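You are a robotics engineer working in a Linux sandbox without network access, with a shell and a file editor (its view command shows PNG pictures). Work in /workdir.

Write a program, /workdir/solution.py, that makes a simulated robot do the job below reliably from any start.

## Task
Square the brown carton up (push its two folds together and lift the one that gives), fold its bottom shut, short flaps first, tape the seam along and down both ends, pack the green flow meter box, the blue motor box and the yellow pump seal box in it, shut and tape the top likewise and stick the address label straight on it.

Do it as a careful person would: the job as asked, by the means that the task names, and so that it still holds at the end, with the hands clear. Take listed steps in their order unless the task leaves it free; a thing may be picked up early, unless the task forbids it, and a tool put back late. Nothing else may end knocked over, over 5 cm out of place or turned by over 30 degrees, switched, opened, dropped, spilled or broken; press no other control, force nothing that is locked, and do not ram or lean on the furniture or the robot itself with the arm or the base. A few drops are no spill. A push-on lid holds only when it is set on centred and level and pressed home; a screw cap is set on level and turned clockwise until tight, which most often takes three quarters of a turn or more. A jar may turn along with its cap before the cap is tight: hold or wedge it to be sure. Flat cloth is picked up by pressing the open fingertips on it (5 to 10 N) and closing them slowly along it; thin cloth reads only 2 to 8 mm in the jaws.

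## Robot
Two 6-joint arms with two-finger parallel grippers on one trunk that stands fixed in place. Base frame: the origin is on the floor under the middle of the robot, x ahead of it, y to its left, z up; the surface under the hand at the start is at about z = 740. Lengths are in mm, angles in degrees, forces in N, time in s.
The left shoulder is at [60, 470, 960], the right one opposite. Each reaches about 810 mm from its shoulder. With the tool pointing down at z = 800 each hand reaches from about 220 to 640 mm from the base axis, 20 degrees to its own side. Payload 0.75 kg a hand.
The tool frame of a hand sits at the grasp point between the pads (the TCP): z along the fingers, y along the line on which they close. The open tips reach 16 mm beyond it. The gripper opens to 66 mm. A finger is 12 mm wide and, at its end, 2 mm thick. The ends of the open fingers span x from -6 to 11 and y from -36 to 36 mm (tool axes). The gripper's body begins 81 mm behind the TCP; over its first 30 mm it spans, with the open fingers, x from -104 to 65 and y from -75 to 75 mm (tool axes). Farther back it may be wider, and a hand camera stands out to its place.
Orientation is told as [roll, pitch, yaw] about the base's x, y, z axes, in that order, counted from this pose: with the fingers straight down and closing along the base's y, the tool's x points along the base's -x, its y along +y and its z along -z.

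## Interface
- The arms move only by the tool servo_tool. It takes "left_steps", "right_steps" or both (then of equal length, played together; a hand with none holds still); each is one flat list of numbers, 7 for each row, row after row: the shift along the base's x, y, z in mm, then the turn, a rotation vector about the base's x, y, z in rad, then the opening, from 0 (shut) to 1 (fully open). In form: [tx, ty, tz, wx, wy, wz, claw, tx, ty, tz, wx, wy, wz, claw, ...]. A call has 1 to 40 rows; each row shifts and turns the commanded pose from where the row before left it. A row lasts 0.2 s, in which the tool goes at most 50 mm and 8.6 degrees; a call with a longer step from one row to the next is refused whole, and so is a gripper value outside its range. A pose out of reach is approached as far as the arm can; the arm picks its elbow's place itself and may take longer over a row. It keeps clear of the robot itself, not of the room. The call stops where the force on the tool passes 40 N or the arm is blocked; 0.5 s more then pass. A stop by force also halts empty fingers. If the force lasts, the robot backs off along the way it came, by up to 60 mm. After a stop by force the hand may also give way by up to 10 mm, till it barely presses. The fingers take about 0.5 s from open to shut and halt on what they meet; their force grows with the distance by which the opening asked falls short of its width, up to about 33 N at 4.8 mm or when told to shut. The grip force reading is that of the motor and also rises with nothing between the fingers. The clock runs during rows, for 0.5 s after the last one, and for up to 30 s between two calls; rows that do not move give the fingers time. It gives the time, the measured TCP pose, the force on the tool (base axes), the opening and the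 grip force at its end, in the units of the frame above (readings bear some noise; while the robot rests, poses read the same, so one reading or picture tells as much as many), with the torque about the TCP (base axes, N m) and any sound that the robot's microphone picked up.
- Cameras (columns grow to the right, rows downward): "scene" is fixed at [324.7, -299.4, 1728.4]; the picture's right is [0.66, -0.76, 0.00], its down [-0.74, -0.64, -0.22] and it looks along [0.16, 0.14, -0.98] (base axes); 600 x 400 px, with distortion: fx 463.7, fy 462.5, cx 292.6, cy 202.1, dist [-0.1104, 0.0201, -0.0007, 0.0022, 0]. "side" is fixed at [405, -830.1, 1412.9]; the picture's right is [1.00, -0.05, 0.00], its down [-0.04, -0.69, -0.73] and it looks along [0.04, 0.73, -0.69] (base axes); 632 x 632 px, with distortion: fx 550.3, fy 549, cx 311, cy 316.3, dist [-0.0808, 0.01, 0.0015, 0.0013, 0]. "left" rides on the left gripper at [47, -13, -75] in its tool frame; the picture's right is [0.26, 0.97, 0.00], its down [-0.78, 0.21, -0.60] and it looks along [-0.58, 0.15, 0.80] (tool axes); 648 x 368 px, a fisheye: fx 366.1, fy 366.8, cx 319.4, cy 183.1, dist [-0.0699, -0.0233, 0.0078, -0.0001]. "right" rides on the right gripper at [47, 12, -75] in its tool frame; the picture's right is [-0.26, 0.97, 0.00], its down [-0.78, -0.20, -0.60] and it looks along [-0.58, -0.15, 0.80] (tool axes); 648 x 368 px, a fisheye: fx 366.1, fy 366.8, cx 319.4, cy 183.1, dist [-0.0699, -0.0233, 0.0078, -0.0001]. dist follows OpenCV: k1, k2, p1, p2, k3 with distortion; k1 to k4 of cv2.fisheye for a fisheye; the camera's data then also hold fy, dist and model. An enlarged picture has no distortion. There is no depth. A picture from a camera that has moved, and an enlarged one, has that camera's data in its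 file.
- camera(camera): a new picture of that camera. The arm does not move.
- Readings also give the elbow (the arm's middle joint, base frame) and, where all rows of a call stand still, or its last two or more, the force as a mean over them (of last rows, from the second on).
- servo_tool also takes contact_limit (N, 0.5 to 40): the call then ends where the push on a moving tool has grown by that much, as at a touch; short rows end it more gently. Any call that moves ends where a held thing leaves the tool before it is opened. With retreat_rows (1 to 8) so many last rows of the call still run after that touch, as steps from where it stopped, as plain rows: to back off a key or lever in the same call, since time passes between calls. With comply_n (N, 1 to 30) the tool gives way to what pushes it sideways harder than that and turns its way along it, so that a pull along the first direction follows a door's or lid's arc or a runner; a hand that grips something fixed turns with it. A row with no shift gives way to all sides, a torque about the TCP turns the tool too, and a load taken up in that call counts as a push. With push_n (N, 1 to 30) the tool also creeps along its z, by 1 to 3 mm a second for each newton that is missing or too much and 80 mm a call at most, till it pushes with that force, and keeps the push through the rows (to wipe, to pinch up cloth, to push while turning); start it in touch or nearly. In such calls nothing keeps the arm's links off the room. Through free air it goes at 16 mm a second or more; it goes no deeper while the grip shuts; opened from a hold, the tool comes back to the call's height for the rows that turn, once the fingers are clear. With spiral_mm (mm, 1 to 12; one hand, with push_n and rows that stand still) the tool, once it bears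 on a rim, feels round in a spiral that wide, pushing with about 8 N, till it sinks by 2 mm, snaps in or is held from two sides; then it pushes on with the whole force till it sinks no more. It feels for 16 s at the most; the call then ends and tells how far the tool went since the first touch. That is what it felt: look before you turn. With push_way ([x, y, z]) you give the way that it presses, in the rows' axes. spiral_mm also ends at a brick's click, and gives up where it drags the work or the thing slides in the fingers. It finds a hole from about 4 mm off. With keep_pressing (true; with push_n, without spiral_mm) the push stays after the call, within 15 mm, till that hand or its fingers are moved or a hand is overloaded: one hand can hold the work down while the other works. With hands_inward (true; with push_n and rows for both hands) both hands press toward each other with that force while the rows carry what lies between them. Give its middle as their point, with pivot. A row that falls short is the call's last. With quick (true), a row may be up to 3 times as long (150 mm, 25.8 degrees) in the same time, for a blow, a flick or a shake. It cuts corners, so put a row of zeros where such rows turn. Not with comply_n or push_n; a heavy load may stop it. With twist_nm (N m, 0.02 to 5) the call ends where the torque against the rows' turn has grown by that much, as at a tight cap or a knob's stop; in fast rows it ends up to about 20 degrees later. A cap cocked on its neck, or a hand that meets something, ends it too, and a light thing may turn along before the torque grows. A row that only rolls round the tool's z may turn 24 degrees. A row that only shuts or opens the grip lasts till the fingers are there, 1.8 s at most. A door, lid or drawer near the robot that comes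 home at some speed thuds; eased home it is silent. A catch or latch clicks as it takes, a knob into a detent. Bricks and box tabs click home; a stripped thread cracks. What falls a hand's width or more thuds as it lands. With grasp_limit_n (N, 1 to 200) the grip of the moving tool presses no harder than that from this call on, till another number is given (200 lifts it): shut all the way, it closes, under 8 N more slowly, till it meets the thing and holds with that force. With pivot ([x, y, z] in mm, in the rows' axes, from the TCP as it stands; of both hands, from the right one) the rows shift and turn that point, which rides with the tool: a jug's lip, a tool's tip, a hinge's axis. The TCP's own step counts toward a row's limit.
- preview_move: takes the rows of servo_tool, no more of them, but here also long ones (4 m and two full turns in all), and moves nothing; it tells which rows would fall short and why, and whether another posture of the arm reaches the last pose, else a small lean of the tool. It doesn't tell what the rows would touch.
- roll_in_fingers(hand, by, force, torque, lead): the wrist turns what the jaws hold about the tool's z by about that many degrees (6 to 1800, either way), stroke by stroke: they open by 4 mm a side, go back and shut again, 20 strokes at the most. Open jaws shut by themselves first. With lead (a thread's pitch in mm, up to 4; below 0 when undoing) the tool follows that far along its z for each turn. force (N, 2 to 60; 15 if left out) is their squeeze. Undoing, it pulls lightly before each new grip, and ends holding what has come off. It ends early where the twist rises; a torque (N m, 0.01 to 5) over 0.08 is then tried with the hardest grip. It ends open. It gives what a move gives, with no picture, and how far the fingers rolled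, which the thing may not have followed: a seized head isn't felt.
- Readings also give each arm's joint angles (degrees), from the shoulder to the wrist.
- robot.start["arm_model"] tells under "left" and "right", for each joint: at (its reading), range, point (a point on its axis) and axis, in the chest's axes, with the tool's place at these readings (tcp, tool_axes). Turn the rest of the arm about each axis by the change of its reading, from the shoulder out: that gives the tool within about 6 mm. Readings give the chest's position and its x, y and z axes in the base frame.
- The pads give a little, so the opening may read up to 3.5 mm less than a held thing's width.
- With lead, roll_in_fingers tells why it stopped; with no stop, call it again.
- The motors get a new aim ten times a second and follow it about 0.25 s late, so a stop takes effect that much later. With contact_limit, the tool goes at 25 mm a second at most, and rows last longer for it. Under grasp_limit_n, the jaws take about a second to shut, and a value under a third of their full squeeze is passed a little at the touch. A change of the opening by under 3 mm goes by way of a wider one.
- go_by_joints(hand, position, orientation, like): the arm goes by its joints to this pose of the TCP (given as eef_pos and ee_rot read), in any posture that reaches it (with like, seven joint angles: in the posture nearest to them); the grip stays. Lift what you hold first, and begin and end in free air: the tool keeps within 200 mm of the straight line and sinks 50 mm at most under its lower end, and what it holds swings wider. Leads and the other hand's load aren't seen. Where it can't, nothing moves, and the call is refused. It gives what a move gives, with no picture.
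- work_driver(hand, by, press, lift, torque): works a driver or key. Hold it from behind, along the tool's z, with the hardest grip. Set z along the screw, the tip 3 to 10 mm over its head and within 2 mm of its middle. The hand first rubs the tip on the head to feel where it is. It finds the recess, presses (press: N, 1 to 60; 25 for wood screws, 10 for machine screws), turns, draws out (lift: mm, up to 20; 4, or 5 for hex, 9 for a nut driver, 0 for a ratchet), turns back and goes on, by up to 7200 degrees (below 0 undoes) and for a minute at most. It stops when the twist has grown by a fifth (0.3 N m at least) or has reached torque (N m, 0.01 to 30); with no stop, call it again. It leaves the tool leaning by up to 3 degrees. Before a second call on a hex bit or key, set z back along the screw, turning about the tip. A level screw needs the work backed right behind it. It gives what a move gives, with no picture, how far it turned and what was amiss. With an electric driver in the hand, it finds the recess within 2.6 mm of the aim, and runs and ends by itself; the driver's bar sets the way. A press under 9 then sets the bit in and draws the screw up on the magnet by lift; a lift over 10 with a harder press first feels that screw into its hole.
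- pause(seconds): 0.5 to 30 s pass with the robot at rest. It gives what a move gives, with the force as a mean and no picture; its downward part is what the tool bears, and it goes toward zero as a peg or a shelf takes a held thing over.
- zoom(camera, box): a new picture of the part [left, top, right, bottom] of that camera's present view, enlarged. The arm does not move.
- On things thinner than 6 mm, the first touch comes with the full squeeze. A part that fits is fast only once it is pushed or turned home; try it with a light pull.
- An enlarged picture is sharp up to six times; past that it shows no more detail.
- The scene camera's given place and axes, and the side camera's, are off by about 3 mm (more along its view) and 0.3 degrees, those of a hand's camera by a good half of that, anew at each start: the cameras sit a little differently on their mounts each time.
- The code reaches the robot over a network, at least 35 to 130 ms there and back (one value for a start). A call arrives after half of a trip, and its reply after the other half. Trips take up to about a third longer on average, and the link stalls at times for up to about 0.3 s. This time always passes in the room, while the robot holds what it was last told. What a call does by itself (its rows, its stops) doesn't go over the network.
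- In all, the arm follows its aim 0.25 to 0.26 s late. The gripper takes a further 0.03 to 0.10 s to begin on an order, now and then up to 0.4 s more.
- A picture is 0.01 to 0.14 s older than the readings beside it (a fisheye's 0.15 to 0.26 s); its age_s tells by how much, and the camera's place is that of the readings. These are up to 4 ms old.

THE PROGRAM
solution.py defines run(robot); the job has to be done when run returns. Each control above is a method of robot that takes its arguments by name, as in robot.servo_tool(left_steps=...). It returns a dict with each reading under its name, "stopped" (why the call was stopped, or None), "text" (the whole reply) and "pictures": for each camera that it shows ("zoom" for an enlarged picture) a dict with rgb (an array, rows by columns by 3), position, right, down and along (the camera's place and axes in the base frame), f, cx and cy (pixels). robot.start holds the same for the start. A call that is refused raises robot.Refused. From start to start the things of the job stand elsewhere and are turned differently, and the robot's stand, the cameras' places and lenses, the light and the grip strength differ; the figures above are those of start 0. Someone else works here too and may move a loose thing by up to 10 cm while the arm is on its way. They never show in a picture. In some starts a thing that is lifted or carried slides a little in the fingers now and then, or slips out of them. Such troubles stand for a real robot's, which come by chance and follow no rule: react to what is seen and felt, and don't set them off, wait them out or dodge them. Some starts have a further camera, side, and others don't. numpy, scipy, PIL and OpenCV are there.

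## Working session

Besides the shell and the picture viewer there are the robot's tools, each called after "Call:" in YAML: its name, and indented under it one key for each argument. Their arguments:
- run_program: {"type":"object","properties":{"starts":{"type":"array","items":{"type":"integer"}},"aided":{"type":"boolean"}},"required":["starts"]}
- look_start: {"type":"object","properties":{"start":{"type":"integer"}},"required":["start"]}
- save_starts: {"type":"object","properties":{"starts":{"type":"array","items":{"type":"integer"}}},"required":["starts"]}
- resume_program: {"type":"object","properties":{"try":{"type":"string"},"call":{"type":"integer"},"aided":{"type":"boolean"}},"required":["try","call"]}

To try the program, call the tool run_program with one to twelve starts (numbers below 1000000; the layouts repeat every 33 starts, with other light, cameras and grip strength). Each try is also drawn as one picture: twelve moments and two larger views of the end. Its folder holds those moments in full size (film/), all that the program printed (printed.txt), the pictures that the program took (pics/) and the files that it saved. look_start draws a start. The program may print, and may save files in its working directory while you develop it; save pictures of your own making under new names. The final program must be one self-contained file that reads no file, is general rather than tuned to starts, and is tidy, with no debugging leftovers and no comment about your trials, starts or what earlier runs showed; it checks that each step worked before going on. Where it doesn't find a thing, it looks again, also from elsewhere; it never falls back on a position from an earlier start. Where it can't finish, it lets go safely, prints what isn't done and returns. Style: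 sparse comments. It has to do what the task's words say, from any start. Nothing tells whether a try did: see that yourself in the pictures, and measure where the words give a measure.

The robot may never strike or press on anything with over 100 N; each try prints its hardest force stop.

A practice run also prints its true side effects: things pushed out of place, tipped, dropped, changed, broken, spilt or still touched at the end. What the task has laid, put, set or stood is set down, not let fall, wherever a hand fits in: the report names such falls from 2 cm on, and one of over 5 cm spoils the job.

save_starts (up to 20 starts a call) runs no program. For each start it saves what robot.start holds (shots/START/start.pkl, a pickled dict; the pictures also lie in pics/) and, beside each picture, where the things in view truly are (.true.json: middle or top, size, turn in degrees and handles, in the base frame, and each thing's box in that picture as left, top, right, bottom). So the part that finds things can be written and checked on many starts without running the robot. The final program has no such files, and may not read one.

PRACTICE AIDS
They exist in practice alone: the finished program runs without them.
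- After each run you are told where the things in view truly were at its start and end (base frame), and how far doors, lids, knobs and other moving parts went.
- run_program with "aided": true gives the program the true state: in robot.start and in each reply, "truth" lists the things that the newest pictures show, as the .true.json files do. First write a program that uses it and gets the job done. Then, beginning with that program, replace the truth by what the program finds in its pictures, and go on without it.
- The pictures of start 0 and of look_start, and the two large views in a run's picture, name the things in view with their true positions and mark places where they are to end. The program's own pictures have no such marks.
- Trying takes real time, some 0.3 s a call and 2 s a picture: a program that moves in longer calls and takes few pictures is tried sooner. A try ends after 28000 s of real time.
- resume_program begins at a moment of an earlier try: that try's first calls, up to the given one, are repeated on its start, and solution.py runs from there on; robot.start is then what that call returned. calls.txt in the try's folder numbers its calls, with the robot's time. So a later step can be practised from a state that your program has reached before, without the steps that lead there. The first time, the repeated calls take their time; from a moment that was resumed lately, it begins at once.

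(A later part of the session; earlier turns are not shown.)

```bash
cd /workdir; cat src/a_geometry.py src/b_arms.py
```

```text
"""Squares, tapes, packs, shuts and labels the carton. Millimetres, degrees and newtons throughout."""
import copy
import itertools
import re
from collections import namedtuple

import cv2
import numpy as np

X, Y, Z = np.eye(3)
NONE = np.zeros(3)
HANDS = ("left", "right")
TABLE = 740.0


class Trouble(Exception):
    pass


class Slipped(Trouble):
    pass


# ---------------------------------------------------------------- geometry

def vec(*v):
    return np.array(v, float)


def norm(v):
    return float(np.linalg.norm(v))


def unit(v):
    return v / norm(v)


def sin(a):
    return np.sin(np.radians(a))


def cos(a):
    return np.cos(np.radians(a))


def wrap(a, period=360):
    return (a + period / 2) % period - period / 2


def heading(v):
    return float(np.degrees(np.arctan2(v[1], v[0])))


def spin(v):
    return cv2.Rodrigues(np.radians(v))[0]


def turn(axis, angle):
    return spin(unit(axis) * angle)


def between(R0, R1):
    return np.degrees(cv2.Rodrigues(R1 @ R0.T)[0].ravel())


def axes(z, y):
    z = unit(z)
    y = unit(y - z * (y @ z))
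    return np.column_stack([np.cross(y, z), y, z])


def down(head, tilt=0, roll=0):
    """The tool's axes with the fingers down, leaning by tilt so that they point toward the heading."""
    return turn(Z, head) @ turn(Y, -tilt) @ turn(Z, roll) @ np.diag([-1.0, 1, -1])


class Pose:
    def __init__(self, p, R=np.eye(3)):
        self.p, self.R = np.array(p, float), R
        self.u, self.v, self.w = R.T

    def __call__(self, u, v=0, w=0):
        return self.p + self.R @ (u, v, w)

    def __matmul__(self, other):
        return Pose(self(*other.p), self.R @ other.R)

    def __add__(self, shift):
        return Pose(self.p + shift, self.R)

    def __sub__(self, shift):
        return Pose(self.p - shift, self.R)

    @property
    def yaw(self):
        return heading(self.u)

    def inverse(self):
        return Pose(-self.p @ self.R, self.R.T)

    def world(self, points):
        return points @ self.R.T + self.p

    def local(self, points):
        return (points - self.p) @ self.R

    def toward(self, other, t):
        return Pose(self.p + (other.p - self.p) * t, spin(between(self.R, other.R) * t) @ self.R)


def level(x, y, z, yaw):
    return Pose((x, y, z), turn(Z, yaw))


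def nudge(x):
    return Pose(x[:3], spin(x[3:6]))


def cuboid(size, middle=NONE):
    face = vec([-1, -1, 1], [1, -1, 1], [1, 1, 1], [-1, 1, 1])
    return np.array([np.roll(face * (1, 1, s), k, 1) for k in range(3) for s in (1, -1)]) * size / 2 + middle


def frustum(low, high, n):
    """Points through the solid between two rectangles, each given as (x0, x1, y0, y1, z)."""
    return np.array([(x, y, r[4]) for r in np.linspace(low, high, n[2])
                     for x in np.linspace(r[0], r[1], n[0]) for y in np.linspace(r[2], r[3], n[1])])


class Block:
    def __init__(self, pose, size):
        self.pose, self.size = pose, np.array(size, float)

    def gap(self, points):
        d = np.abs(self.pose.local(points)) - self.size / 2
        return float((np.linalg.norm(np.maximum(d, 0), axis=-1) + np.minimum(d.max(-1), 0)).min())

    def points(self):
        a, b, c = self.size / 2
        n = np.clip(self.size // 25 + 2, 2, 12).astype(int)
        return self.pose.world(frustum((-a, a, -b, b, -c), (-a, a, -b, b, c), n))


class Cluster(Block):
    """Blocks that lie within a bounding one."""

    def __init__(self, pose, size, parts):
        super().__init__(pose, size)
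        self.parts = parts

    def gap(self, points):
        gap = super().gap(points)
        return gap if gap > 25 else clearance(points, self.parts)


def clearance(points, blocks):
    return min((b.gap(points) for b in blocks), default=1e3)


# ---------------------------------------------------------------- the arms

UPPER, ELBOW_SET, FORE, HAND, TIP, JAW = 305.9, 11.31, 300.0, 199.7, 16.0, 66.0
REACH = 599.0
LIMITS = vec([-172, -101, 6, -172, -102, -172], [172, 68, 174, 172, 123, 172])
STIFFNESS = vec(70, 250, 180, 28, 45, 6.5) * np.pi / 180     # N m per degree
FRICTION = vec(0.27, 0.66, 0.5, 0.22, 0.15, 0.36)            # degrees by which a joint trails
SAG = vec(0, 3.3, 1.3, 5.3, 3.5, 0)                          # degrees per metre of lever
REST = vec(-25, -18, 112, 0, 80, 0)
BODY = [frustum((-22, 28, -76, 76, -78), (-22, 28, -76, 76, -110), (3, 8, 2)),
        frustum((28, 62, -28, 28, -74), (28, 62, -28, 28, -96), (2, 3, 2)),
        frustum((-107, -54, -27, 27, -93), (-117, -30, -27, 27, -116), (4, 3, 2)),
        frustum((-100, -30, -27, 27, -126), (-80, -30, -27, 27, -136), (3, 3, 2)),
        frustum((-35, 35, -35, 35, -110), (-35, 35, -35, 35, -225), (3, 3, 5))]

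Aim = namedtuple("Aim", "pose width force", defaults=(None, NONE))


def tips(point, R, width=None, force=NONE):
    return Aim(Pose(point - TIP * R[:, 2], R), width, force)


def series(steps):
    return {hand: [step[hand] for step in steps] for hand in steps[0]}


def fingers(width):
    w = width / 2
    one = frustum((-6, 6, w, w + 2, TIP), (-28, 28, w, w + 30, -56), (3, 2, 7))
    return [one, one * (1, -1, 1)]


def reading(reply, hand):
    roll, pitch, yaw = reply[hand + "_ee_rot"]
    return Pose(reply[hand + "_eef_pos"], turn(Z, yaw) @ turn(Y, pitch) @ turn(X, roll) @ down(0))


class Arm:
    """One arm. Its true joint angles differ from the read ones by a bias and a flex, both found from pictures."""

    def __init__(self, hand, reply):
        self.hand, self.side = hand, 1 if hand == "right" else -1
        self.shoulder = vec(*reply["arm_model"][hand]["point"][1]) + reply["chest position"]
        self.error, self.way = np.zeros(10), np.zeros(6)
        self.take_up()
        self.read(reply)
        self.lens = self.told.inverse() @ camera_pose(reply["pictures"][hand])
        self.opening = self.width
        self.anchor()

    def take_up(self, points=np.zeros((0, 3)), weight=0.0, nose=NONE):
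        """Notes what the hand holds: points through it, its weight, and the point with which it presses."""
        self.carried, self.weight, self.nose = points, weight, nose

    def read(self, reply):
        self.told = reading(reply, self.hand)
        self.q = np.delete(vec(*reply[self.hand + "_joint angles"]), 2)
        self.width = reply[self.hand + "_width"]

    def chain(self, q):
        """The tool's pose, and a point and the axis of each joint."""
        waist = turn(Z, self.side * q[0])
        elbow = self.shoulder + waist @ (sin(q[1] + ELBOW_SET), 0, cos(q[1] + ELBOW_SET)) * UPPER
        fore = waist @ turn(Y, q[1] + q[2]) @ turn(Z, self.side * q[3])
        wrist = elbow + fore[:, 2] * FORE
        R = fore @ turn(Y, q[4]) @ turn(Z, self.side * q[5])
        return (Pose(wrist + R[:, 2] * HAND, R), vec(self.shoulder, self.shoulder, elbow, wrist, wrist, wrist),
                vec(Z * self.side, waist[:, 1], waist[:, 1], fore[:, 2] * self.side, fore[:, 1], R[:, 2] * self.side))

    def fk(self, q):
        return self.chain(q)[0]

    def stretch(self, pose):
        return norm(pose(0, 0, -HAND) - self.shoulder)

    def ik(self, pose, bend=1):
        """Joint angles with the wrist bent the given way, or None."""
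        w = pose(0, 0, -HAND) - self.shoulder
        d = norm(w)
        if not 150 < d < REACH + 3:
            return None
        lift = 90 - np.degrees(np.arcsin(w[2] / d))
        upper = lift - np.degrees(np.arccos((UPPER ** 2 + d * d - FORE ** 2) / (2 * UPPER * d))) - ELBOW_SET
        fore = lift + np.degrees(np.arccos((FORE ** 2 + d * d - UPPER ** 2) / (2 * FORE * d)))
        M = (turn(Z, heading(w)) @ turn(Y, fore)).T @ pose.R
        q = vec(self.side * heading(w), upper, fore - upper, self.side * heading(bend * M[:, 2]),
                bend * np.degrees(np.arccos(np.clip(M[2, 2], -1, 1))),
                self.side * heading(bend * M[2] * (-1, 1, 1)))
        return q if self.slack(q) > 0 else None

    def slack(self, q):
        """How far the joints are from their ends and the wrist from straight."""
        read = q - self.error[:6]
        return min((read - LIMITS[0]).min(), (LIMITS[1] - read).min(), read[4] * np.sign(q[4]) - 5)

    def lean(self, pose, limit=REACH - 6):
        """The pose, tilted away from the shoulder as far as the reach needs."""
        axis = np.cross(pose.p - self.shoulder, Z)
        for angle in range(0, 70, 2):
            leaning = Pose(pose.p, turn(axis, angle) @ pose.R)
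            if self.stretch(leaning) < limit:
                break
        return leaning

    def levers(self, q):
        pose, points, axis = self.chain(q)
        elbow, wrist, hand = points[2], points[3], pose(0, 0, 90 - HAND)
        masses = vec(hand, (elbow + wrist + hand) / 3, (wrist + hand) / 2, hand, hand, hand)
        return (np.cross(masses - points, -Z) * axis).sum(1) / 1000

    def bias(self, levers, error=None):
        error = self.error if error is None else error
        return error[:6] + np.r_[0, error[6:10], 0] * (levers - (0, 0.3, 0.2, 0, 0, 0))

    @property
    def actual(self):
        return self.q + self.bias(self.levers(self.q))

    @property
    def pose(self):
        return self.fk(self.actual) @ self.fk(self.q).inverse() @ self.told

    @property
    def tip(self):
        return self.pose(0, 0, TIP)

    def cloud(self, width=None):
        return np.vstack(BODY + fingers(self.opening if width is None else width) + [self.carried])

    def give(self, q, force):
        """How far the joints' commands lie from q while the tool is there and exerts the force, friction aside."""
        (pose, points, axis), levers = self.chain(q), self.levers(q)
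        moment = np.cross(pose(*self.nose) - points, force) + np.cross(pose(*self.nose / 3) - points, Z * self.weight)
        torque = (moment * axis).sum(1) / 1000
        return torque / STIFFNESS - SAG * levers - self.bias(levers)

    def anchor(self):
        """At rest in free air the readings tell where the command stands."""
        self.joints, self.force = self.actual, NONE
        self.drive = self.joints + self.give(self.joints, NONE)
        self.sent = self.fk(self.drive + FRICTION * self.way)

    def command(self, q, force):
        drive = q + self.give(q, force)
        self.way = np.clip(self.way + (drive - self.drive) / 0.08, -1, 1)
        self.joints, self.force, self.drive = q, force, drive
        return self.fk(drive + FRICTION * self.way)

    @property
    def goal(self):
        return self.fk(self.joints)


class Arms:
    def __init__(self, robot):
        self.robot = robot
        self.left, self.right = (Arm(hand, robot.start) for hand in HANDS)
        self.both = (self.left, self.right)
        self.heard = ""

    def take(self, reply):
        for arm in self.both:
            arm.read(reply)
        self.heard += " ".join(re.findall(r"heard.*", reply["text"]))
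        return reply

    def wait(self, seconds):
        self.take(self.robot.pause(seconds=seconds))

    def play(self, tracks, **options):
        """Runs lists of (joints, width, force), an entry to a row. False if the call was stopped."""
        poses = {arm: [arm.sent] + [arm.command(q, force) for q, _, force in track] for arm, track in tracks.items()}
        rows = {arm: [] for arm in tracks}
        for i in range(len(next(iter(tracks.values())))):
            steps = {arm: (P[i + 1].p - P[i].p, between(P[i].R, P[i + 1].R)) for arm, P in poses.items()}
            n = int(max(max(norm(shift) / 49.5, norm(angle) / 8.5) for shift, angle in steps.values())) + 1
            for arm, (shift, angle) in steps.items():
                rows[arm] += [np.r_[shift / n, np.radians(angle) / n, np.clip(tracks[arm][i][1] / JAW, 0, 1)]] * n
        for first in range(0, len(next(iter(rows.values()))), 40):
            steps = {arm.hand + "_steps": np.ravel(r[first:first + 40]).tolist() for arm, r in rows.items()}
            stopped = self.take(self.robot.servo_tool(**steps, **options))["stopped"]
            if stopped:
                found = re.search(r"row (\d+)", stopped)
                for arm, r in rows.items():
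                    self.halted(arm, r[:first + (int(found[1]) if found else 1)], "row's line" in stopped)
                if "left the tool" in stopped:
                    raise Slipped("a thing slipped out of the fingers")
                if "as was asked" not in stopped:
                    raise Trouble("the %s" % stopped.split(";")[0].replace("stopped", "arm stopped", 1))
                return False
        for arm in tracks:
            arm.sent, arm.opening = poses[arm][-1], tracks[arm][-1][1]
        return True

    @staticmethod
    def halted(arm, rows, on_line):
        sent = arm.sent
        for row in rows:
            sent = Pose(sent.p + row[:3], spin(np.degrees(row[3:6])) @ sent.R)
        line = rows[-1][:3]
        arm.anchor()
        arm.opening = rows[-1][6] * JAW
        arm.sent = sent + line * ((arm.told.p - sent.p) @ line) / (line @ line + 1e-9) if on_line else arm.told

    def move(self, left=None, right=None, speed=120, rate=36, **options):
        """Takes each hand along straight lines through its aims. Lists for two hands are played together."""
        ways = {arm: way if isinstance(way, list) else [way] for arm, way in zip(self.both, (left, right)) if way}
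        last = {arm: Aim(arm.goal, arm.opening, arm.force) for arm in ways}
        tracks = {arm: [] for arm in ways}
        for i in range(max(map(len, ways.values()))):
            aims = {arm: way[min(i, len(way) - 1)] for arm, way in ways.items()}
            n = int(max(max(norm(a.pose.p - last[arm].pose.p) / speed, norm(a.force - last[arm].force) / 25,
                            norm(between(last[arm].pose.R, a.pose.R)) / rate) for arm, a in aims.items()) * 5) + 1
            for arm, aim in aims.items():
                was = last[arm]
                last[arm] = aim = aim._replace(width=was.width if aim.width is None else aim.width)
                for t in np.arange(1, n + 1) / n:
                    q = arm.ik(arm.lean(was.pose.toward(aim.pose, t), REACH), np.sign(arm.joints[4]))
                    if q is None or np.abs(q - (tracks[arm][-1][0] if tracks[arm] else arm.joints)).max() > 60:
                        raise Trouble("the %s hand cannot reach %s" % (arm.hand, aim.pose.p.round()))
                    tracks[arm].append((q, aim.width, was.force + (aim.force - was.force) * t))
        return self.play(tracks, **options)

    def go(self, arm, way, **options):
        return self.move(**{arm.hand: way}, **options)

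    def glide(self, left=None, right=None, within=None, **options):
        """A move that ends in free air; with a tolerance, what is left of the error is taken out."""
        ways = {arm: way for arm, way in zip(self.both, (left, right)) if way}
        for _ in range(3):
            self.move(**{arm.hand: way for arm, way in ways.items()}, **options)
            goals = {arm: arm.goal for arm in ways}
            for arm in ways:
                arm.anchor()
            ways = {arm: Aim(g) for arm, g in goals.items() if within and norm(g.p - arm.pose.p) > within}
            if not ways:
                break

    def fly(self, arm, way, **options):
        self.glide(**{arm.hand: way}, **options)

    def sweep(self, routes, speed=210, rate=38):
        """Takes arms through lists of joint angles, in free air."""
        tracks = {arm: [] for arm in routes}
        for arm, route in routes.items():
            for q0, q1 in zip([arm.joints] + route, route):
                P = [arm.fk(q) for q in np.linspace(q0, q1, 6)]
                n = int(25 * max(max(norm(b.p - a.p) / speed, norm(between(a.R, b.R)) / rate)
                                 for a, b in zip(P, P[1:]))) + 1
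                tracks[arm] += [(q, arm.opening, NONE) for q in np.linspace(q0, q1, n + 1)[1:]]
        n = max(map(len, tracks.values())) + 1
        self.play({arm: track + track[-1:] * (n - len(track)) for arm, track in tracks.items()})
        for arm in routes:
            arm.anchor()

    def grip(self, arm, width):
        self.play({arm: [(arm.joints, width, arm.force)] * 2})
        return arm.width
```

```bash
cd /workdir; cat src/e_eyes.py src/f_boxes.py
```

```text
# ---------------------------------------------------------------- looking and finding the way

class Eyes(Arms):
    def __init__(self, robot):
        super().__init__(robot)
        self.mounts = {name: np.zeros(6) for name in robot.start["pictures"]}
        self.greys = {}
        self.things = {}

    def placed(self, view, mount, error=None):
        if view.name not in HANDS:
            return view.told @ nudge(mount)
        arm = getattr(self, view.name)
        return arm.fk(view.q + arm.bias(view.levers, error)) @ view.lens @ nudge(mount)

    def view(self, name):
        view = View(name, self.robot.camera(camera=name)["pictures"][name], self.greys.get(name))
        for arm in self.both:
            if arm.hand == name:
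                view.q, view.levers, view.lens = arm.q, arm.levers(arm.q), arm.fk(arm.q).inverse() @ view.told
        view.pose = self.placed(view, self.mounts[name])
        for arm in self.both:
            tool, joints, _ = arm.chain(arm.actual)
            for part in fingers(arm.width) + BODY * (name != arm.hand):
                view.hide(tool.world(part))
            for ends in (joints[1:3], joints[2:4]) * (name != arm.hand):
                view.hide(np.vstack([cuboid((66, 66, 66), end).reshape(-1, 3) for end in ends]))
        return view

    def look(self, *arms):
        return [self.view(name) for name in [*sorted(set(self.mounts) - set(HANDS)), *(arm.hand for arm in arms)]]

    @staticmethod
    def steepest(views):
        return [max(views, key=lambda view: unit(view.pose.p - (430, -200, TABLE))[2])]

    def obstacles(self, *without):
        return [PLATFORM, BACK] + [block for name, block in self.things.items() if name not in without]

    def room(self, arm, route, blocks):
        """The least gap that the hand keeps on its way through these joint angles."""
        cloud, gap = arm.cloud(), 1e3
        for q0, q1 in zip(route, route[1:]):
            for q in np.linspace(q0, q1, int(np.abs(q1 - q0).max() / 4) + 2)[1:]:
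                gap = min(gap, clearance(arm.fk(q).world(cloud), blocks))
        return gap

    @staticmethod
    def fits(arm, pose, blocks, width=JAW, bend=1):
        """The gap that the hand has at this pose; far below zero where the arm does not reach."""
        q = arm.ik(pose, bend)
        if q is None or arm.stretch(pose) > REACH - 8 or abs(q[4]) < 15 or arm.slack(q) < 3:
            return -1e3
        return clearance(pose.world(arm.cloud(width)), blocks)

    def route(self, arm, goal, *without):
        """Joint angles that lead to the goal, over the things and clear of the other hand."""
        start, other = arm.joints, self.right if arm is self.left else self.left
        blocks = self.obstacles(*without) + [TABLE_TOP, Block(other.pose @ Pose((-28, 0, -110)), (190, 160, 250))]
        need = min(20, *(clearance(arm.fk(q).world(arm.cloud()), blocks) - 4 for q in (start, goal)))
        ups = [[arm.ik(arm.lean(arm.fk(q) + Z * up), np.sign(q[4])) for up in (70, 150, 240)] for q in (start, goal)]
        routes = [[]] + [[q] for pair in zip(*ups) for q in pair] + [list(pair) for pair in zip(*ups)]
        routes += [[a, REST * (1, 1, 1, 1, np.sign(goal[4]), 1), b] for a, b in zip(*ups)]
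        best = None
        for via in (r for r in routes if all(q is not None for q in r)):
            gap = self.room(arm, [start] + via + [goal], blocks)
            if gap >= need:
                return via + [goal]
            best = max(best or (gap, via), (gap, via), key=lambda r: r[0])
        if best[0] < min(need, 0):
            raise Trouble("the %s hand has no free way to %s" % (arm.hand, arm.fk(goal).p.round()))
        return best[1] + [goal]

    def travel(self, left=None, right=None, without=(), **options):
        routes = {}
        for arm, aim in zip(self.both, (left, right)):
            if aim:
                goal = arm.ik(arm.lean(aim.pose, REACH), np.sign(arm.joints[4]))
                if goal is None:
                    raise Trouble("the %s hand cannot reach %s" % (arm.hand, aim.pose.p.round()))
                routes[arm] = self.route(arm, goal, *without)
                arm.opening = arm.opening if aim.width is None else aim.width
        self.sweep(routes, **options)

    def send(self, arm, aim, *without, **options):
        self.travel(**{arm.hand: aim}, without=without, **options)

    def rest(self, *arms):
        routes = {arm: self.route(arm, REST) for arm in arms or self.both if np.abs(arm.joints - REST).max() > 4}
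        if routes:
            self.sweep(routes)

    def outlooks(self, arm, target, count):
        """Postures on the arm's own side, as unlike as can be, in which its camera faces the target."""
        found = []
        for x, y, z, roll in itertools.product((230, 330, 430, 530), (100, 220, 340), (980, 1070, 1160),
                                               (-70, -35, 0, 35, 70)):
            eye = vec(x, -70 - arm.side * y, z)
            along = unit(target - eye)
            pose = Pose(eye, turn(along, roll) @ axes(along, -Z)) @ arm.lens.inverse()
            q, cloud = arm.ik(pose), pose.world(arm.cloud())
            if q is None or q[4] < 20 or np.abs(q[3::2]).max() > 115 or q[1] < -30 or norm(target - eye) > 560:
                continue
            own_side = (-arm.side * (cloud[:, 1] + 70)).min() > 25
            if own_side and cloud[:, 2].min() > self.skyline() + 50 and cloud[:, 0].max() < 640:
                found.append(q)
        chosen = [arm.joints]
        while found and len(chosen) <= count:
            chosen.append(max(found, key=lambda q: min(norm((q - c) * (1.5, 1.5, 1.5, 1, 1, 0.5)) for c in chosen)))
        tour = chosen[:1]
        while len(tour) < len(chosen):
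            tour.append(min((q for q in chosen if not any(q is t for t in tour)), key=lambda q: norm(q - tour[-1])))
        return tour[1:]

    def skyline(self):
        return max([TABLE + 95] + [block.pose.p[2] + block.size[2] / 2 for block in self.things.values()])

    def search(self, finder, where, what):
        """What the finder makes of the fixed cameras' pictures, else of the hands' from several places."""
        views = self.look()
        found = finder(views)
        for arm in sorted(self.both, key=lambda a: norm(a.shoulder - where)) if found is None else ():
            for q in self.outlooks(arm, where, 3):
                self.sweep({arm: self.route(arm, q)})
                found = finder([self.view(arm.hand)] + views)
                if found is not None:
                    break
            self.rest(arm)
            if found is not None:
                return found
            views = self.look()
        found = finder(views) if found is None else found
        if found is None:
            raise Trouble("cannot find " + what)
        return found

    def calibrate(self, views, flat, boxes):
        """Finds the errors of the arms and of the cameras' mounts that make all views of the things agree."""
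        spread = {name: [1.5] * 3 + [0.2] * 3 + [2, 1, 1, 3.5, 3, 3.5] + [2] * 4 if name in HANDS
                  else [3, 3, 6, 0.3, 0.3, 0.3] for name in self.mounts}
        ends = np.cumsum([4 + 3 * len(boxes)] + [len(s) for s in spread.values()])
        part = {name: slice(a, b) for name, a, b in zip(spread, ends, ends[1:])}

        def model(x):
            return lying_model(x) + [box_model(colour, box.size, x[4 + 3 * i:])[0]
                                     for i, (colour, box) in enumerate(boxes.items())]

        def placed(x, view):
            return self.placed(view, *np.split(x[part[view.name]], [6]))

        guess = np.r_[flat, [n for box in boxes.values() for n in (*box.pose.p[:2], box.pose.yaw)]]
        found = fit(views, model, np.r_[guess, np.zeros(ends[-1] - ends[0])],
                    [10, 10, 2, 0.1] + [10, 10, 5] * len(boxes) + sum(spread.values(), []),
                    (60, 45, 34, 24, 16, 10, 6, 5, 4), placed)
        if found.share < 0.75:
            return False
        for name in self.mounts:
            self.mounts[name] = found.x[part[name]][:6]
            self.greys[name] = tuple(np.median([v.grey[i] for v in views if v.name == name], 0) for i in (0, 1))
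        for arm in self.both:
            arm.error = found.x[part[arm.hand]][6:]
            arm.anchor()
        return found

# ---------------------------------------------------------------- the small boxes

SLOTS = {"green": (48, 41), "blue": (-34, 41), "yellow": (38, -41)}     # in the carton, along and across its seam
FLOOR = 4 - SHORT_HINGE
SHARED = Block(Pose((300, 20, TABLE)), (190, 420, 200))                 # where both hands reach
Carry = namedtuple("Carry", "arm grasp place opening")


def grasps(size):
    """Tool poses, in a box's own frame, that hold it by two sides near its top."""
    for yaw, (along, across) in zip((0, 90, 180, 270), (size[:2], size[1::-1]) * 2):
        for pitch, back in itertools.product((6, 14, 22, 30, 38, 46), np.arange(0, along / 2 - 15, 13)):
            if across < JAW - 10:
                yield tips(vec(-back * cos(yaw), -back * sin(yaw), size[2] / 2 - 17), down(yaw, pitch)).pose


def pitch_of(grasp):
    return float(np.degrees(np.arccos(-grasp.w[2])))


def girth(box, grasp):
    return float(np.abs(grasp.v) @ box.size)


class Packer(Eyes):
    @property
    def upright(self):
        return self.carton.p[2] < TABLE + 2 * LONG_HINGE

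    def masked(self, views):
        """The views, with what the standing carton covers left out."""
        quads = [] if self.carton is None else self.carton.world(carton(0, self.flaps, [None if self.upright else 0] * 4))
        for view, quad in itertools.product(views, quads):
            if np.cross(quad[3] - quad[0], quad[1] - quad[0]) @ (view.pose.p - quad[0]) > 0 or quad[2, 2] < TABLE + 3:
                view.hide(quad)
        return views

    def see_box(self, colour, views):
        near = self.things.pop(colour, None)
        where = near.pose.p if near else vec(420, 100, TABLE)

        def finder(some):
            return find_box(self.masked(some), colour, near)

        try:
            near = finder(views) or self.search(finder, where, "the %s box" % colour)
        finally:
            self.things.update({colour: near} if near else {})
        return near

    def options(self, arm, colour, box=None, blocks=None):
        """The grasps that the hand has room for, each with its merit."""
        box, blocks = box or self.things[colour], blocks or self.obstacles(colour)
        found = [(min(self.fits(arm, box.pose @ grasp + Z * up, blocks) for up in (0, 35)), grasp)
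                 for grasp in grasps(box.size)]
        return [(min(gap, 12) - abs(pitch_of(grasp) - 20) / 8 - norm(grasp(0, 0, TIP)[:2]) / 12, grasp)
                for gap, grasp in found if gap > -2]

    def gettable(self, colour, box, *without):
        """Whether the left hand gets at the box there once the carton stands."""
        blocks = self.obstacles(colour, *without) + [self.work_block()]
        return any(merit > 2 for merit, _ in self.options(self.left, colour, box, blocks))

    def pressing(self, arm, points, width, name):
        """Aims that keep the fingertips on a thing as they go through these points, as far as the hand gets."""
        best = []
        for tilt, swing in ((8, 0), (16, 0), (24, 0), (32, 0), (32, 25), (42, 30), (42, -30), (42, 0), (52, 35), (52, -35)):
            aims = []
            for point in points:
                aim = tips(point, down(heading(point - arm.shoulder) + swing * arm.side, tilt), width)
                if min(self.fits(arm, aim.pose + Z * up, self.obstacles(name), width) for up in (0, 40)) < 5:
                    break
                aims.append(aim)
            best = max(best, aims, key=len)
        return best

    def slide(self, ways, force):
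        """Presses the fingertips on a thing and takes it along their ways."""
        def aims(i, up=0, press=0):
            return {hand: Aim(way[i].pose + Z * up, way[i].width, -Z * press) for hand, way in ways.items()}

        self.glide(**aims(0, 15), within=3)
        self.move(**series([aims(0), aims(0, 0, force)]), speed=60)
        pulls = {hand: [Aim(b.pose, b.width, force * (0.4 * shift / max(norm(shift), 3) - Z))
                        for a, b in zip(way, way[1:]) for shift in [b.pose.p - a.pose.p]] for hand, way in ways.items()}
        self.move(**pulls, speed=60, rate=20)
        self.move(**aims(-1, 0, force * 0.8))
        self.glide(**series([aims(-1, 3), aims(-1, 50)]))

    def pull(self, colour):
        """Slides a box that no hand can grip to where one can. False if there is no such way."""
        box, blocks = self.things[colour], self.obstacles(colour)
        need = min(8, clearance(box.points(), blocks) - 1)
        for length, way in itertools.product((60, 90, 120, 40), (180, 160, 200, 140, 220, 120, 240, 90, 270)):
            path = [Block(box.pose + turn(Z, way) @ X * d, box.size) for d in np.linspace(0, length, 5)]
            if min(clearance(b.points(), blocks) for b in path) < need or path[-1].pose.p[0] < EDGE + 50:
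                continue
            if all(any(self.options(arm, colour, b) for arm in self.both) for b in path[-2:]):
                for arm in self.both:
                    aims = self.pressing(arm, [b.pose(0, 0, b.size[2] / 2 + 3) for b in path], 0, colour)
                    if len(aims) == len(path):
                        self.send(arm, Aim(aims[0].pose + Z * 40, 0))
                        if norm(self.see_box(colour, self.look()).pose.p - box.pose.p) < 8:
                            self.slide({arm.hand: aims}, 5)
                            self.things[colour] = path[-1]
                        self.rest(arm)
                        return True
        return False

    def plan_parking(self, colour, zones, for_right=False):
        """A move that takes the box out of the zones; the next one to be packed, to where the right hand gets at it."""
        box, blocks = self.things[colour], self.obstacles(colour)
        ways = sorted(((score, arm, grasp) for arm in self.both for score, grasp in self.options(arm, colour)),
                      key=lambda way: -way[0])
        handy = [grasp for grasp in grasps(box.size) if 20 < pitch_of(grasp) < 32 and norm(grasp(0, 0, TIP)[:2]) < 1]
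        later = blocks + [self.work_block()]
        first = for_right or self.carton is None and colour == next(iter(SLOTS))
        spots = []
        for x, y in itertools.product(np.arange(EDGE + 30, 590, 18), np.arange(-100, 335, 18)):
            for twist in (0, -20, 20):
                place = level(x, y, box.pose.p[2], heading(vec(x, y, 0) - self.right.shoulder) + twist)
                points = Block(place, box.size).points()
                gap = clearance(points, blocks[2:])
                if gap > 14:
                    cost = norm(place.p - box.pose.p) + abs(twist) + 4000 * (clearance(points, zones) < 0)
                    cost += 0 if for_right else 40 * max(0, 28 - gap)
                    if first:
                        room = max(self.fits(self.right, place @ grasp, later) for grasp in handy)
                        cost += 1000 if room < 12 else 8 * max(0, 25 - room)
                    spots.append((cost + 500 * (not first and SHARED.gap(points) < 0), place))
        for cost, spot in sorted(spots, key=lambda s: s[0]):
            if for_right and cost >= 1000:
                break
            for (_, arm, grasp), twist in itertools.product(ways, (0, 180, 90, 270) if box.size[0] < JAW else (0, 180)):
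                place = spot @ level(0, 0, 0, twist)
                if min(self.fits(arm, place @ grasp + Z * up, blocks) for up in (0, 50)) > 8:
                    parked = Block(place, box.size)
                    if (for_right or self.gettable(colour, parked) if cost < 4000
                            else arm is self.right and self.options(self.left, colour, parked)):
                        return Carry(arm, grasp, place, JAW)
                    break
        return None

    def free_slot(self, colour):
        """The box's own place in the carton, or the freest one if another box has come to lie there."""
        others = [self.things[c] for c in BOXES if c != colour and self.packed(c)]

        def room(slot):
            there = Block(self.carton @ Pose((*slot, FLOOR + 20)), self.things[colour].size)
            return min([0] + [other.gap(there.points()) + 6 for other in others])

        u, v = SLOTS[colour]
        return max([(u * a * k, v * b) for k in (1, 1.25) for a in (1, -1) for b in (1, -1)], key=room)

    def plan_packing(self, colour):
        box, (u, v) = self.things[colour], self.free_slot(colour)
        blocks = self.obstacles(colour, "carton")[2:] + panels(self.carton, self.flaps)
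        best = (-1e3, None)
        for score, grasp in self.options(self.right, colour):
            opening, facing = girth(box, grasp) + 9, heading(grasp.w * np.sign(u))
            for du, dv, roll, lean in itertools.product((-6, 0, 6), (-5, 0, 5), (14, 20), (22, 26, 30)):
                dip = (pitch_of(grasp) - lean) * np.sign(u)
                if abs(dip) > 13:
                    continue
                R = turn(X, roll * np.sign(v)) @ turn(Y, dip) @ turn(Z, -facing)
                place = self.carton @ Pose((u + du, v + dv, FLOOR + np.abs(R[2]) @ box.size / 2), R)
                gap = min(self.fits(self.right, place @ grasp + Z * up, blocks, opening) for up in (0, 30))
                gap = min(gap, clearance(Block(place, box.size).points(), blocks), 9)
                merit = gap + score / 3 - abs(dip) / 6 + dv * np.sign(v) / 4
                if gap > -4 and merit > best[0]:
                    best = (merit, Carry(self.right, grasp, place, opening))
        return best[1]

    def pick(self, colour, arm, grasp):
        """Takes the box up. False if it was not where it had been seen, or did not come."""
        box = self.things[colour]
        pose = box.pose @ grasp
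        back = -unit(pose.w * (1, 1, 0)) * (40 + 1.5 * pitch_of(grasp))
        hovers = [pose + Z * up + back * k for up in (65, 100, 150) for k in (1, 0.5, 0)]
        hover = max(hovers, key=lambda p: min(self.fits(arm, p, self.obstacles()), 18))
        self.send(arm, Aim(hover, JAW))
        views = self.look(arm)
        now = self.see_box(colour, views)
        if (now.size != box.size).any() or norm(now.pose.p - box.pose.p) > 12 or abs(now.pose.yaw - box.pose.yaw) % 345 > 10:
            return False
        now = self.things[colour] = find_box(views[-1:], colour, now, False) or now
        pose = now.pose @ grasp
        self.fly(arm, [Aim(Pose((*pose.p[:2], hover.p[2]), pose.R)), Aim(pose + Z * 30)], within=2.5)
        self.go(arm, Aim(pose), speed=70)
        if abs(self.grip(arm, 0) + 1.5 - girth(box, grasp)) > 5:
            self.grip(arm, JAW)
            self.fly(arm, Aim(pose + Z * 60))
            return False
        self.origin = self.things.pop(colour).pose
        arm.take_up(grasp.local(Block(Pose(NONE), box.size).points()))
        self.held[arm] = colour, Block(grasp.inverse(), box.size)
        self.fly(arm, Aim(pose + Z * 35), speed=80)
        return True

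    def put(self, arm, place, opening, height=35):
        colour, box = self.held[arm]
        pose = place @ box.pose.inverse()
        self.send(arm, Aim(pose + Z * height))
        self.fly(arm, Aim(pose + Z * min(height, 70)), within=2.5)
        self.go(arm, [Aim(pose + Z * 10), Aim(pose, None, -Z * 2)], speed=70)
        self.release(arm, opening)
        self.things[colour] = Block(level(*place.p[:2], box.size[2] / 2 + TABLE + 7 * (height > 50), place.yaw), box.size)
        self.fly(arm, [Aim(pose + Z * 30), Aim(pose + Z * max(height - 20, 60))], speed=100)

    def release(self, arm, opening):
        self.grip(arm, opening)
        self.held.pop(arm, None)
        arm.take_up()

    def carry(self, colour, plan, height=35):
        arm, self.last_carried = plan.arm, colour
        try:
            if self.pick(colour, arm, plan.grasp):
                self.put(arm, plan.place, plan.opening, height)
        except Slipped:
            self.release(arm, plan.opening)
            self.fly(arm, Aim(arm.lean(Pose((*arm.pose.p[:2], max(arm.pose.p[2], TABLE + height + 60)), arm.pose.R))))
            self.see_box(colour, self.look())
        self.rest(arm)

    def first_parking(self, zones, but=None):
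        colours = [c for c in BOXES if c != but and not self.packed(c) and (
            clearance(self.things[c].points(), zones) < -6
            or self.carton is None and not self.gettable(c, self.things[c], "carton", *BOXES))]
        plans = [(colour, plan) for colour in colours for plan in [self.plan_parking(colour, zones)] if plan]
        return colours, min(plans, key=lambda p: p[1].arm is self.right, default=None)

    def clear_space(self, zones):
        for _ in range(12):
            views = self.look()
            for colour in BOXES:
                self.see_box(colour, views)
            in_the_way, move = self.first_parking(zones)
            if not in_the_way:
                return
            stuck = [c for c in in_the_way if not any(self.options(arm, c) for arm in self.both)]
            if not move and any(map(self.pull, stuck)):
                continue
            move = move or self.first_parking(zones + [SHARED])[1]
            if not move:
                break
            self.carry(*move)
        raise Trouble("the boxes stay in the way")

    def packed(self, colour):
        if self.carton is None:
            return False
        inside = np.abs(self.carton.local(self.things[colour].pose.p))
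        return inside[0] < LONG and inside[1] < SHORT

    def packing_move(self, colour):
        """What to carry next, and how, to get this box into the carton; None if there is no way."""
        zones = [self.work_block()]
        plan = self.plan_packing(colour)
        if plan:
            return colour, plan, 190
        plan = self.plan_parking(colour, zones, for_right=True)
        if plan and norm((plan.place.p - self.things[colour].pose.p)[:2]) + abs(wrap(
                plan.place.yaw - self.things[colour].pose.yaw, 180)) > 12:
            return colour, plan
        hemmed = [] if self.options(self.left, colour) else [Block(self.things[colour].pose, (220, 220, 100))]
        return self.first_parking(zones + [SHARED] + hemmed, colour)[1]

    def pack(self):
        """The boxes in their order, unless a later one has to go first to make room."""
        order = list(SLOTS)
        for _ in range(18):
            views = self.look()
            for colour in BOXES:
                if not self.packed(colour) or colour == self.last_carried:
                    self.see_box(colour, views)
            order = [colour for colour in dict.fromkeys(order + list(SLOTS)) if not self.packed(colour)]
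            if not order:
                return
            move = self.packing_move(order[0])
            if move:
                self.carry(*move)
            elif self.options(self.left, order[0]) or not self.pull(order[0]):
                order = order[1:] + order[:1]
        raise Trouble("the boxes do not get into the carton")
```

```bash
cd /workdir; cat dev.py; cat runs/080_start28/log.txt | tail -50
```

```text
import sys,os,glob,pickle,time,traceback
sys.path.insert(0,'/workdir')
os.environ.setdefault('OMP_NUM_THREADS','1')
import numpy as np, cv2
import main
from main import *
np.set_printoptions(precision=1,suppress=True,linewidth=200)
def I(v): return ' '.join('%.0f'%x for x in np.ravel(v))
def log(*a):
    with open('log.txt','a') as f: print(*a,file=f)
class Proxy:
    def __init__(s,r): s.r=r; s.n=0; s.last=r.start; s.truth={}; s.fresh={}; s.t=r.start['t']; s.hook=None
    def __getattr__(s,k):
        if k in('Refused','start'): return getattr(s.r,k)
        def f(**kw):
            s.n+=1; o=getattr(s.r,k)(**kw)
            if 'left_width' in o: s.last=o; s.t=o['t']
            s.fresh={t['name'].replace('brown carton ','').replace('brown carton','C'):t for t in o.get('truth',[])}; s.truth.update(s.fresh)
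            return o
        return f
def key(L): return np.array([L['t'],*L['left_eef_pos'],*L['right_eef_pos']])
def slim(v):
    w=copy.copy(v); w.maps={}; w.hue=w.strength=w.light=None; w.clear=v.clear.astype(np.uint8); return w
def fat(w):
    v=View(w.name,w.data,w.grey); v.__dict__.update({k:x for k,x in w.__dict__.items() if x is not None and k!='maps'}); v.clear=w.clear.astype(np.float32); return v
def true_gun(T,w):
    g=T['red tape gun']; d=unit(np.array(g['centre'])-g['handles'][0]); z=unit(w-d*(w@d)); x=turn(z,-10.4)@d
    return Pose(g['centre'],np.column_stack([x,np.cross(z,x),z]))
class DevMixin:
    quiet=False
    def tstr(s):
        T=s.robot.fresh; o=[]
        if 'C' in T and 'back wall' in T:
            c=(np.array(T['C']['centre'])+T['back wall']['centre'])/2; o.append(f"c {I(c)} y{T['C']['yaw']:.0f} t{T['C']['tilt']}")
        elif 'C' in T: o.append(f"C {I(T['C']['centre'])} y{T['C']['yaw']:.0f}")
        for k in sorted(T):
            if 'now' in T[k] and (('flap' in k and abs(T[k]['now'])>2) or k=='left wall'): o.append(''.join(w[0] for w in k.split()[:2])+'=%.0f'%T[k]['now'])
        if 'red tape gun' in T and s.right in s.held and s.held[s.right][0]=='gun' and 'C' in T and 'back wall' in T and T['red tape gun']['tilt']>60:
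            B=level(*c,wrap(T['C']['yaw']+30,180)-30); E=s.right.pose@s.held[s.right][1].pose; G=true_gun(T,E.w)
            f=lambda G,B:I([*(B.local(G(*ROLLER))-(0,0,TOP)),np.degrees(np.arctan2(G.u@B.u,-G.u[2])),np.degrees(np.arcsin(G.w[2]))])
            o=[x for x in o if not x.endswith('=90') and x[:2]!='lw']+['G',f(G,B),'est',f(E,s.carton)]
        for k in T:
            if 'label' in k and 'feeder' not in k and s.left in s.held and s.held[s.left][0]=='label': o=[x for x in o if not x.endswith('=90') and x[:2]!='lw']+['LB',I(T[k]['centre']),'y%.0f t%.0f'%(T[k]['yaw'],T[k]['tilt'])]
        return ' '.join(o)
    def play(s,tracks,**o):
        goal={a:a.fk(t[-1][0]) for a,t in tracks.items()}
        if s.robot.t-getattr(s,'t0',0)>330: raise SystemError('stage too long')
        try: ok=super().play(tracks,**o)
        finally:
            st=sys._getframe(1)
            while st.f_back and st.f_code.co_name in('move','go','glide','fly','sweep','travel','send','grip','touch','rest','play'): st=st.f_back
            log(f"#{s.robot.n} {s.robot.t:.0f}s {st.f_code.co_name}:{st.f_lineno}",*[f"{a.hand[0].upper()} {I(goal[a].p)} e {I(a.pose.p-goal[a].p)} r{norm(between(goal[a].R,a.pose.R)):.0f} w{a.width:.0f} f{norm(vec(*s.robot.last[a.hand+'_force'])):.0f}"+(f" F {I(tracks[a][-1][2])}" if norm(tracks[a][-1][2]) else '')+' |' for a in tracks],s.tstr(),'STOP '+s.robot.last['stopped'][:150] if s.robot.last['stopped'] else '',*re.findall('heard.*',s.robot.last['text']))
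        return ok
    def view(s,name):
        v=super().view(name); os.makedirs('views',exist_ok=True)
        v.est=dict(carton=s.carton,flaps=getattr(s,'flaps',None),right=s.right.pose,left=s.left.pose,held={a.hand:h for a,h in s.held.items()})
        pickle.dump((slim(v),s.robot.fresh),open(f'views/{s.robot.n:03d}_{name}.pkl','wb')); return v
    def fit_carton(s,views):
        t=time.process_time(); f,p=super().fit_carton(views); log('  fit',sys._getframe(1).f_code.co_name,'%.2f %.0f'%(f.share,f.length),I(f.x),'%.1fs'%(time.process_time()-t),'|',s.tstr()); return f,p
    def see_lying(s,*a):
        super().see_lying(*a); log('  lying',I([*s.base.p[:2],s.base.yaw,s.angle]),'|',s.tstr())
    def unrolled(s):
        r=super().unrolled(); log('  rips',r); return r
    def uncovered(s,*a):
        r=super().uncovered(*a); r and log('  uncovered',a[0]); return r
    def taped(s,*a,**k):
        r=super().taped(*a,**k); log('  taped',r); return r
    def lay_strip(s):
        r=super().lay_strip(); log('  stuck',r); return r
    def mark(s,name):
        s.wait(.5); r=s.robot; s.robot=None
        pickle.dump((s.__dict__,r.n,name),open('/workdir/st/'+'_'.join('%.1f'%x for x in key(r.last))+'.pk2','wb')); s.robot=r
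        s.t0=r.t; log('MARK',name,r.n,'t %.0f'%r.t)
    @classmethod
    def begin(cls,robot):
        r=Proxy(robot)
        if robot.start['t']==0: return cls(r),None
        f=min(glob.glob('/workdir/st/*.pk2'),key=lambda f:np.abs(np.array([float(x) for x in os.path.basename(f)[:-4].split('_')])-key(robot.start)).sum())
        s=cls.__new__(cls); s.__dict__,r.n,name=pickle.load(open(f,'rb')); s.robot=r; s.__dict__.setdefault('gun_home',None); s.__dict__.setdefault('last_carried',None); s.__dict__.setdefault('strips',[]); s.t0=r.t; s.carton and s.stand(s.carton,s.flaps); log('RESUME',name,f,key(robot.start)); return s,name
def views_of(run,lo=0,hi=999):
    V=[]; T={}
    for f in sorted(glob.glob(f'/workdir/runs/{run}/views/*.pkl')):
        if lo<=int(os.path.basename(f)[:3])<=hi:
            w,t=pickle.load(open(f,'rb')); v=fat(w); v.n=int(os.path.basename(f)[:3]); v.truth=t; V.append(v); T.update(t)
    return V,T
def draw(v,M=(),box=None,rad=200,size=400,mask=True):
    im=v.data['rgb'][:,:,::-1].copy(); k=1; o=np.zeros(2)
    if mask: im[v.clear<.5]=(im[v.clear<.5]*.6+(70,0,0)).astype(np.uint8)
    if box is not None:
        c=v.project(np.array([box],float))[0]; r=rad*v.data['f']/norm(np.array(box)-v.pose.p); k=size/(2*r); o=c-r
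        im=cv2.warpAffine(im,np.array([[k,0,-k*o[0]],[0,k,-k*o[1]]]),(size,size),flags=cv2.INTER_CUBIC)
    for Q,_ in M:
        for poly in v.project(rims(Q)).reshape(len(Q),-1,2): cv2.polylines(im,[((poly-o)*k*8).astype(np.int32)],True,(255,0,255),1,cv2.LINE_AA,3)
    return im
from lib import sheet
  fit finder 0.87 2030 394 -127 -32 -0 -31 0 -23 1 0.1s | C 430 -59 792 y-32 bt=-24
#316 470s pick:1083 L 305 157 841 e 0 -1 -0 r1 w66 f9 | c 386 -128 792 y-32 t90 bb=90 bt=-24 fb=90 ft=-30 lb=90 lw=90 rb=90 
#320 472s pick:1090 L 331 225 806 e 1 5 1 r1 w66 f4 | C 430 -59 792 y-32 bb=90 bt=-24 fb=90 ft=-30 lb=90 lw=90 rb=90 
#321 473s pick:1090 L 331 225 806 e -1 -3 1 r1 w66 f9 | C 430 -59 792 y-32 bb=90 bt=-24 fb=90 ft=-30 lb=90 lw=90 rb=90 
#322 474s pick:1090 L 331 225 806 e 1 1 1 r0 w66 f3 | C 430 -59 792 y-32 bb=90 bt=-24 fb=90 ft=-30 lb=90 lw=90 rb=90 
#323 475s pick:1091 L 331 225 776 e -1 -1 -1 r0 w66 f4 | C 430 -59 792 y-32 bb=90 bt=-24 fb=90 ft=-30 lb=90 lw=90 rb=90 
#324 476s pick:1092 L 331 225 776 e -1 -1 -2 r0 w47 f5 | C 430 -59 792 y-32 bb=90 bt=-24 fb=90 ft=-30 lb=90 lw=90 rb=90 
#325 478s pick:1099 L 331 225 811 e -1 -2 -2 r0 w47 f8 | C 430 -59 792 y-32 bb=90 bt=-24 fb=90 ft=-30 lb=90 lw=90 rb=90 
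#326 479s put:1105 L 311 148 811 e -1 2 -1 r0 w47 f9 | c 386 -128 792 y-32 t90 bb=90 bt=-24 fb=90 ft=-30 lb=90 lw=90 rb=90 
#327 480s put:1106 L 311 148 811 e 0 2 0 r1 w47 f10 | c 386 -128 792 y-32 t90 bb=90 bt=-24 fb=90 ft=-30 lb=90 lw=90 rb=90 
#328 481s put:1107 L 311 148 776 e -4 2 -2 r0 w47 f3 F 0 0 -2 | c 386 -128 792 y-32 t90 bb=90 fb=90 ft=-30 lb=90 lw=90 rb=90 
#329 483s release:1113 L 311 148 776 e -4 2 -2 r0 w66 f2 F 0 0 -2 | c 386 -128 792 y-32 t90 bb=90 fb=90 ft=-30 lb=90 lw=90 rb=90 
#330 484s put:1110 L 311 148 836 e -2 -1 1 r0 w66 f6 | c 386 -128 792 y-32 t90 bb=90 bt=-24 fb=90 ft=-30 lb=90 lw=90 rb=90 
#331 488s carry:1126 L 318 590 1044 e -1 1 1 r1 w66 f7 | C 430 -59 792 y-32 bt=-24 
#334 495s pick:1083 R 254 87 841 e -1 -3 -1 r0 w66 f5 | c 386 -128 792 y-32 t90 bb=90 bt=-24 fb=90 ft=-30 lb=90 lw=90 rb=90 
#338 497s pick:1090 R 300 134 806 e 2 -2 -3 r1 w66 f14 | c 386 -128 792 y-32 t90 bb=90 bt=-24 fb=90 ft=-30 lb=90 lw=90 rb=90 
#339 498s pick:1090 R 300 134 806 e -1 1 0 r0 w66 f3 | c 386 -128 792 y-32 t90 bb=90 bt=-24 fb=90 ft=-30 lb=90 lw=90 rb=90 
#340 499s pick:1091 R 300 134 776 e -1 2 5 r1 w66 f6 | c 386 -128 792 y-32 t90 bb=90 bt=-24 fb=90 ft=-30 lb=90 lw=90 rb=90 
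#341 501s pick:1092 R 300 134 776 e 1 2 5 r1 w47 f7 | c 386 -128 792 y-32 t90 bb=90 bt=-24 fb=90 ft=-30 lb=90 lw=90 rb=90 
#342 502s pick:1099 R 300 134 811 e -1 -0 -2 r0 w47 f7 | c 386 -128 792 y-32 t90 bb=90 bt=-24 fb=90 ft=-30 lb=90 lw=90 rb=90 
#343 504s put:1105 R 429 -113 983 e -124 245 75 r79 w0 f23 | c 386 -128 792 y-32 t90 bb=90 bt=-24 fb=90 ft=-30 lb=90 lw=90 STOP stopped in row 9 (right hand): the held thing left the tool; the commanded pose is now the measured one heard: thud, thud
#344 505s release:1113 R 305 132 1057 e -3 1 11 r2 w57 f25 | c 386 -128 792 y-32 t90 bt=-24 fb=90 ft=-30 lb=90 lw=90 
#345 506s carry:1124 R 302 132 1069 e -4 -0 12 r2 w57 f24 | c 386 -128 792 y-32 t90 bt=-24 fb=90 ft=-30 lb=90 lw=90 
#350 511s search:862 L 348 232 1082 e 1 1 -1 r0 w66 f7 | c 386 -128 792 y-32 t90 bt=-24 fb=90 ft=-30 lb=90 lw=90 
TROUBLE Trouble('the left hand has no free way to [ 506.  134. 1076.]') pack_all:2032 pack:1184 carry:1125 see_box:948
#354 518s recover:2054 L 318 590 1044 e 1 4 -2 r1 w66 f6 | R 318 -590 1044 e 1 4 5 r0 w57 f9 | C 430 -59 792 y-32 bt=-24 
  fit finder 0.84 1961 393 -128 -32 0 -32 0 -22 1 0.1s | C 430 -59 792 y-32 bt=-24
Traceback (most recent call last):
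  File "solution.py", line 20, in run
    try: bad=s.attempt(f)
             ~~~~~~~~~^^^
  File "solution.py", line 16, in attempt
    return super().attempt(f)
           ~~~~~~~~~~~~~~~^^^
  File "/workdir/main.py", line 2060, in attempt
    return step()
  File "solution.py", line 10, in f
    try: return step()
                ~~~~^^
  File "/workdir/main.py", line 2032, in pack_all
    self.pack()
    ~~~~~~~~~^^
  File "/workdir/main.py", line 1177, in pack
    if not self.packed(colour) or colour == self.last_carried:
           ~~~~~~~~~~~^^^^^^^^
  File "/workdir/main.py", line 1155, in packed
    inside = np.abs(self.carton.local(self.things[colour].pose.p))
                                      ~~~~~~~~~~~^^^^^^^^
KeyError: 'green'
```

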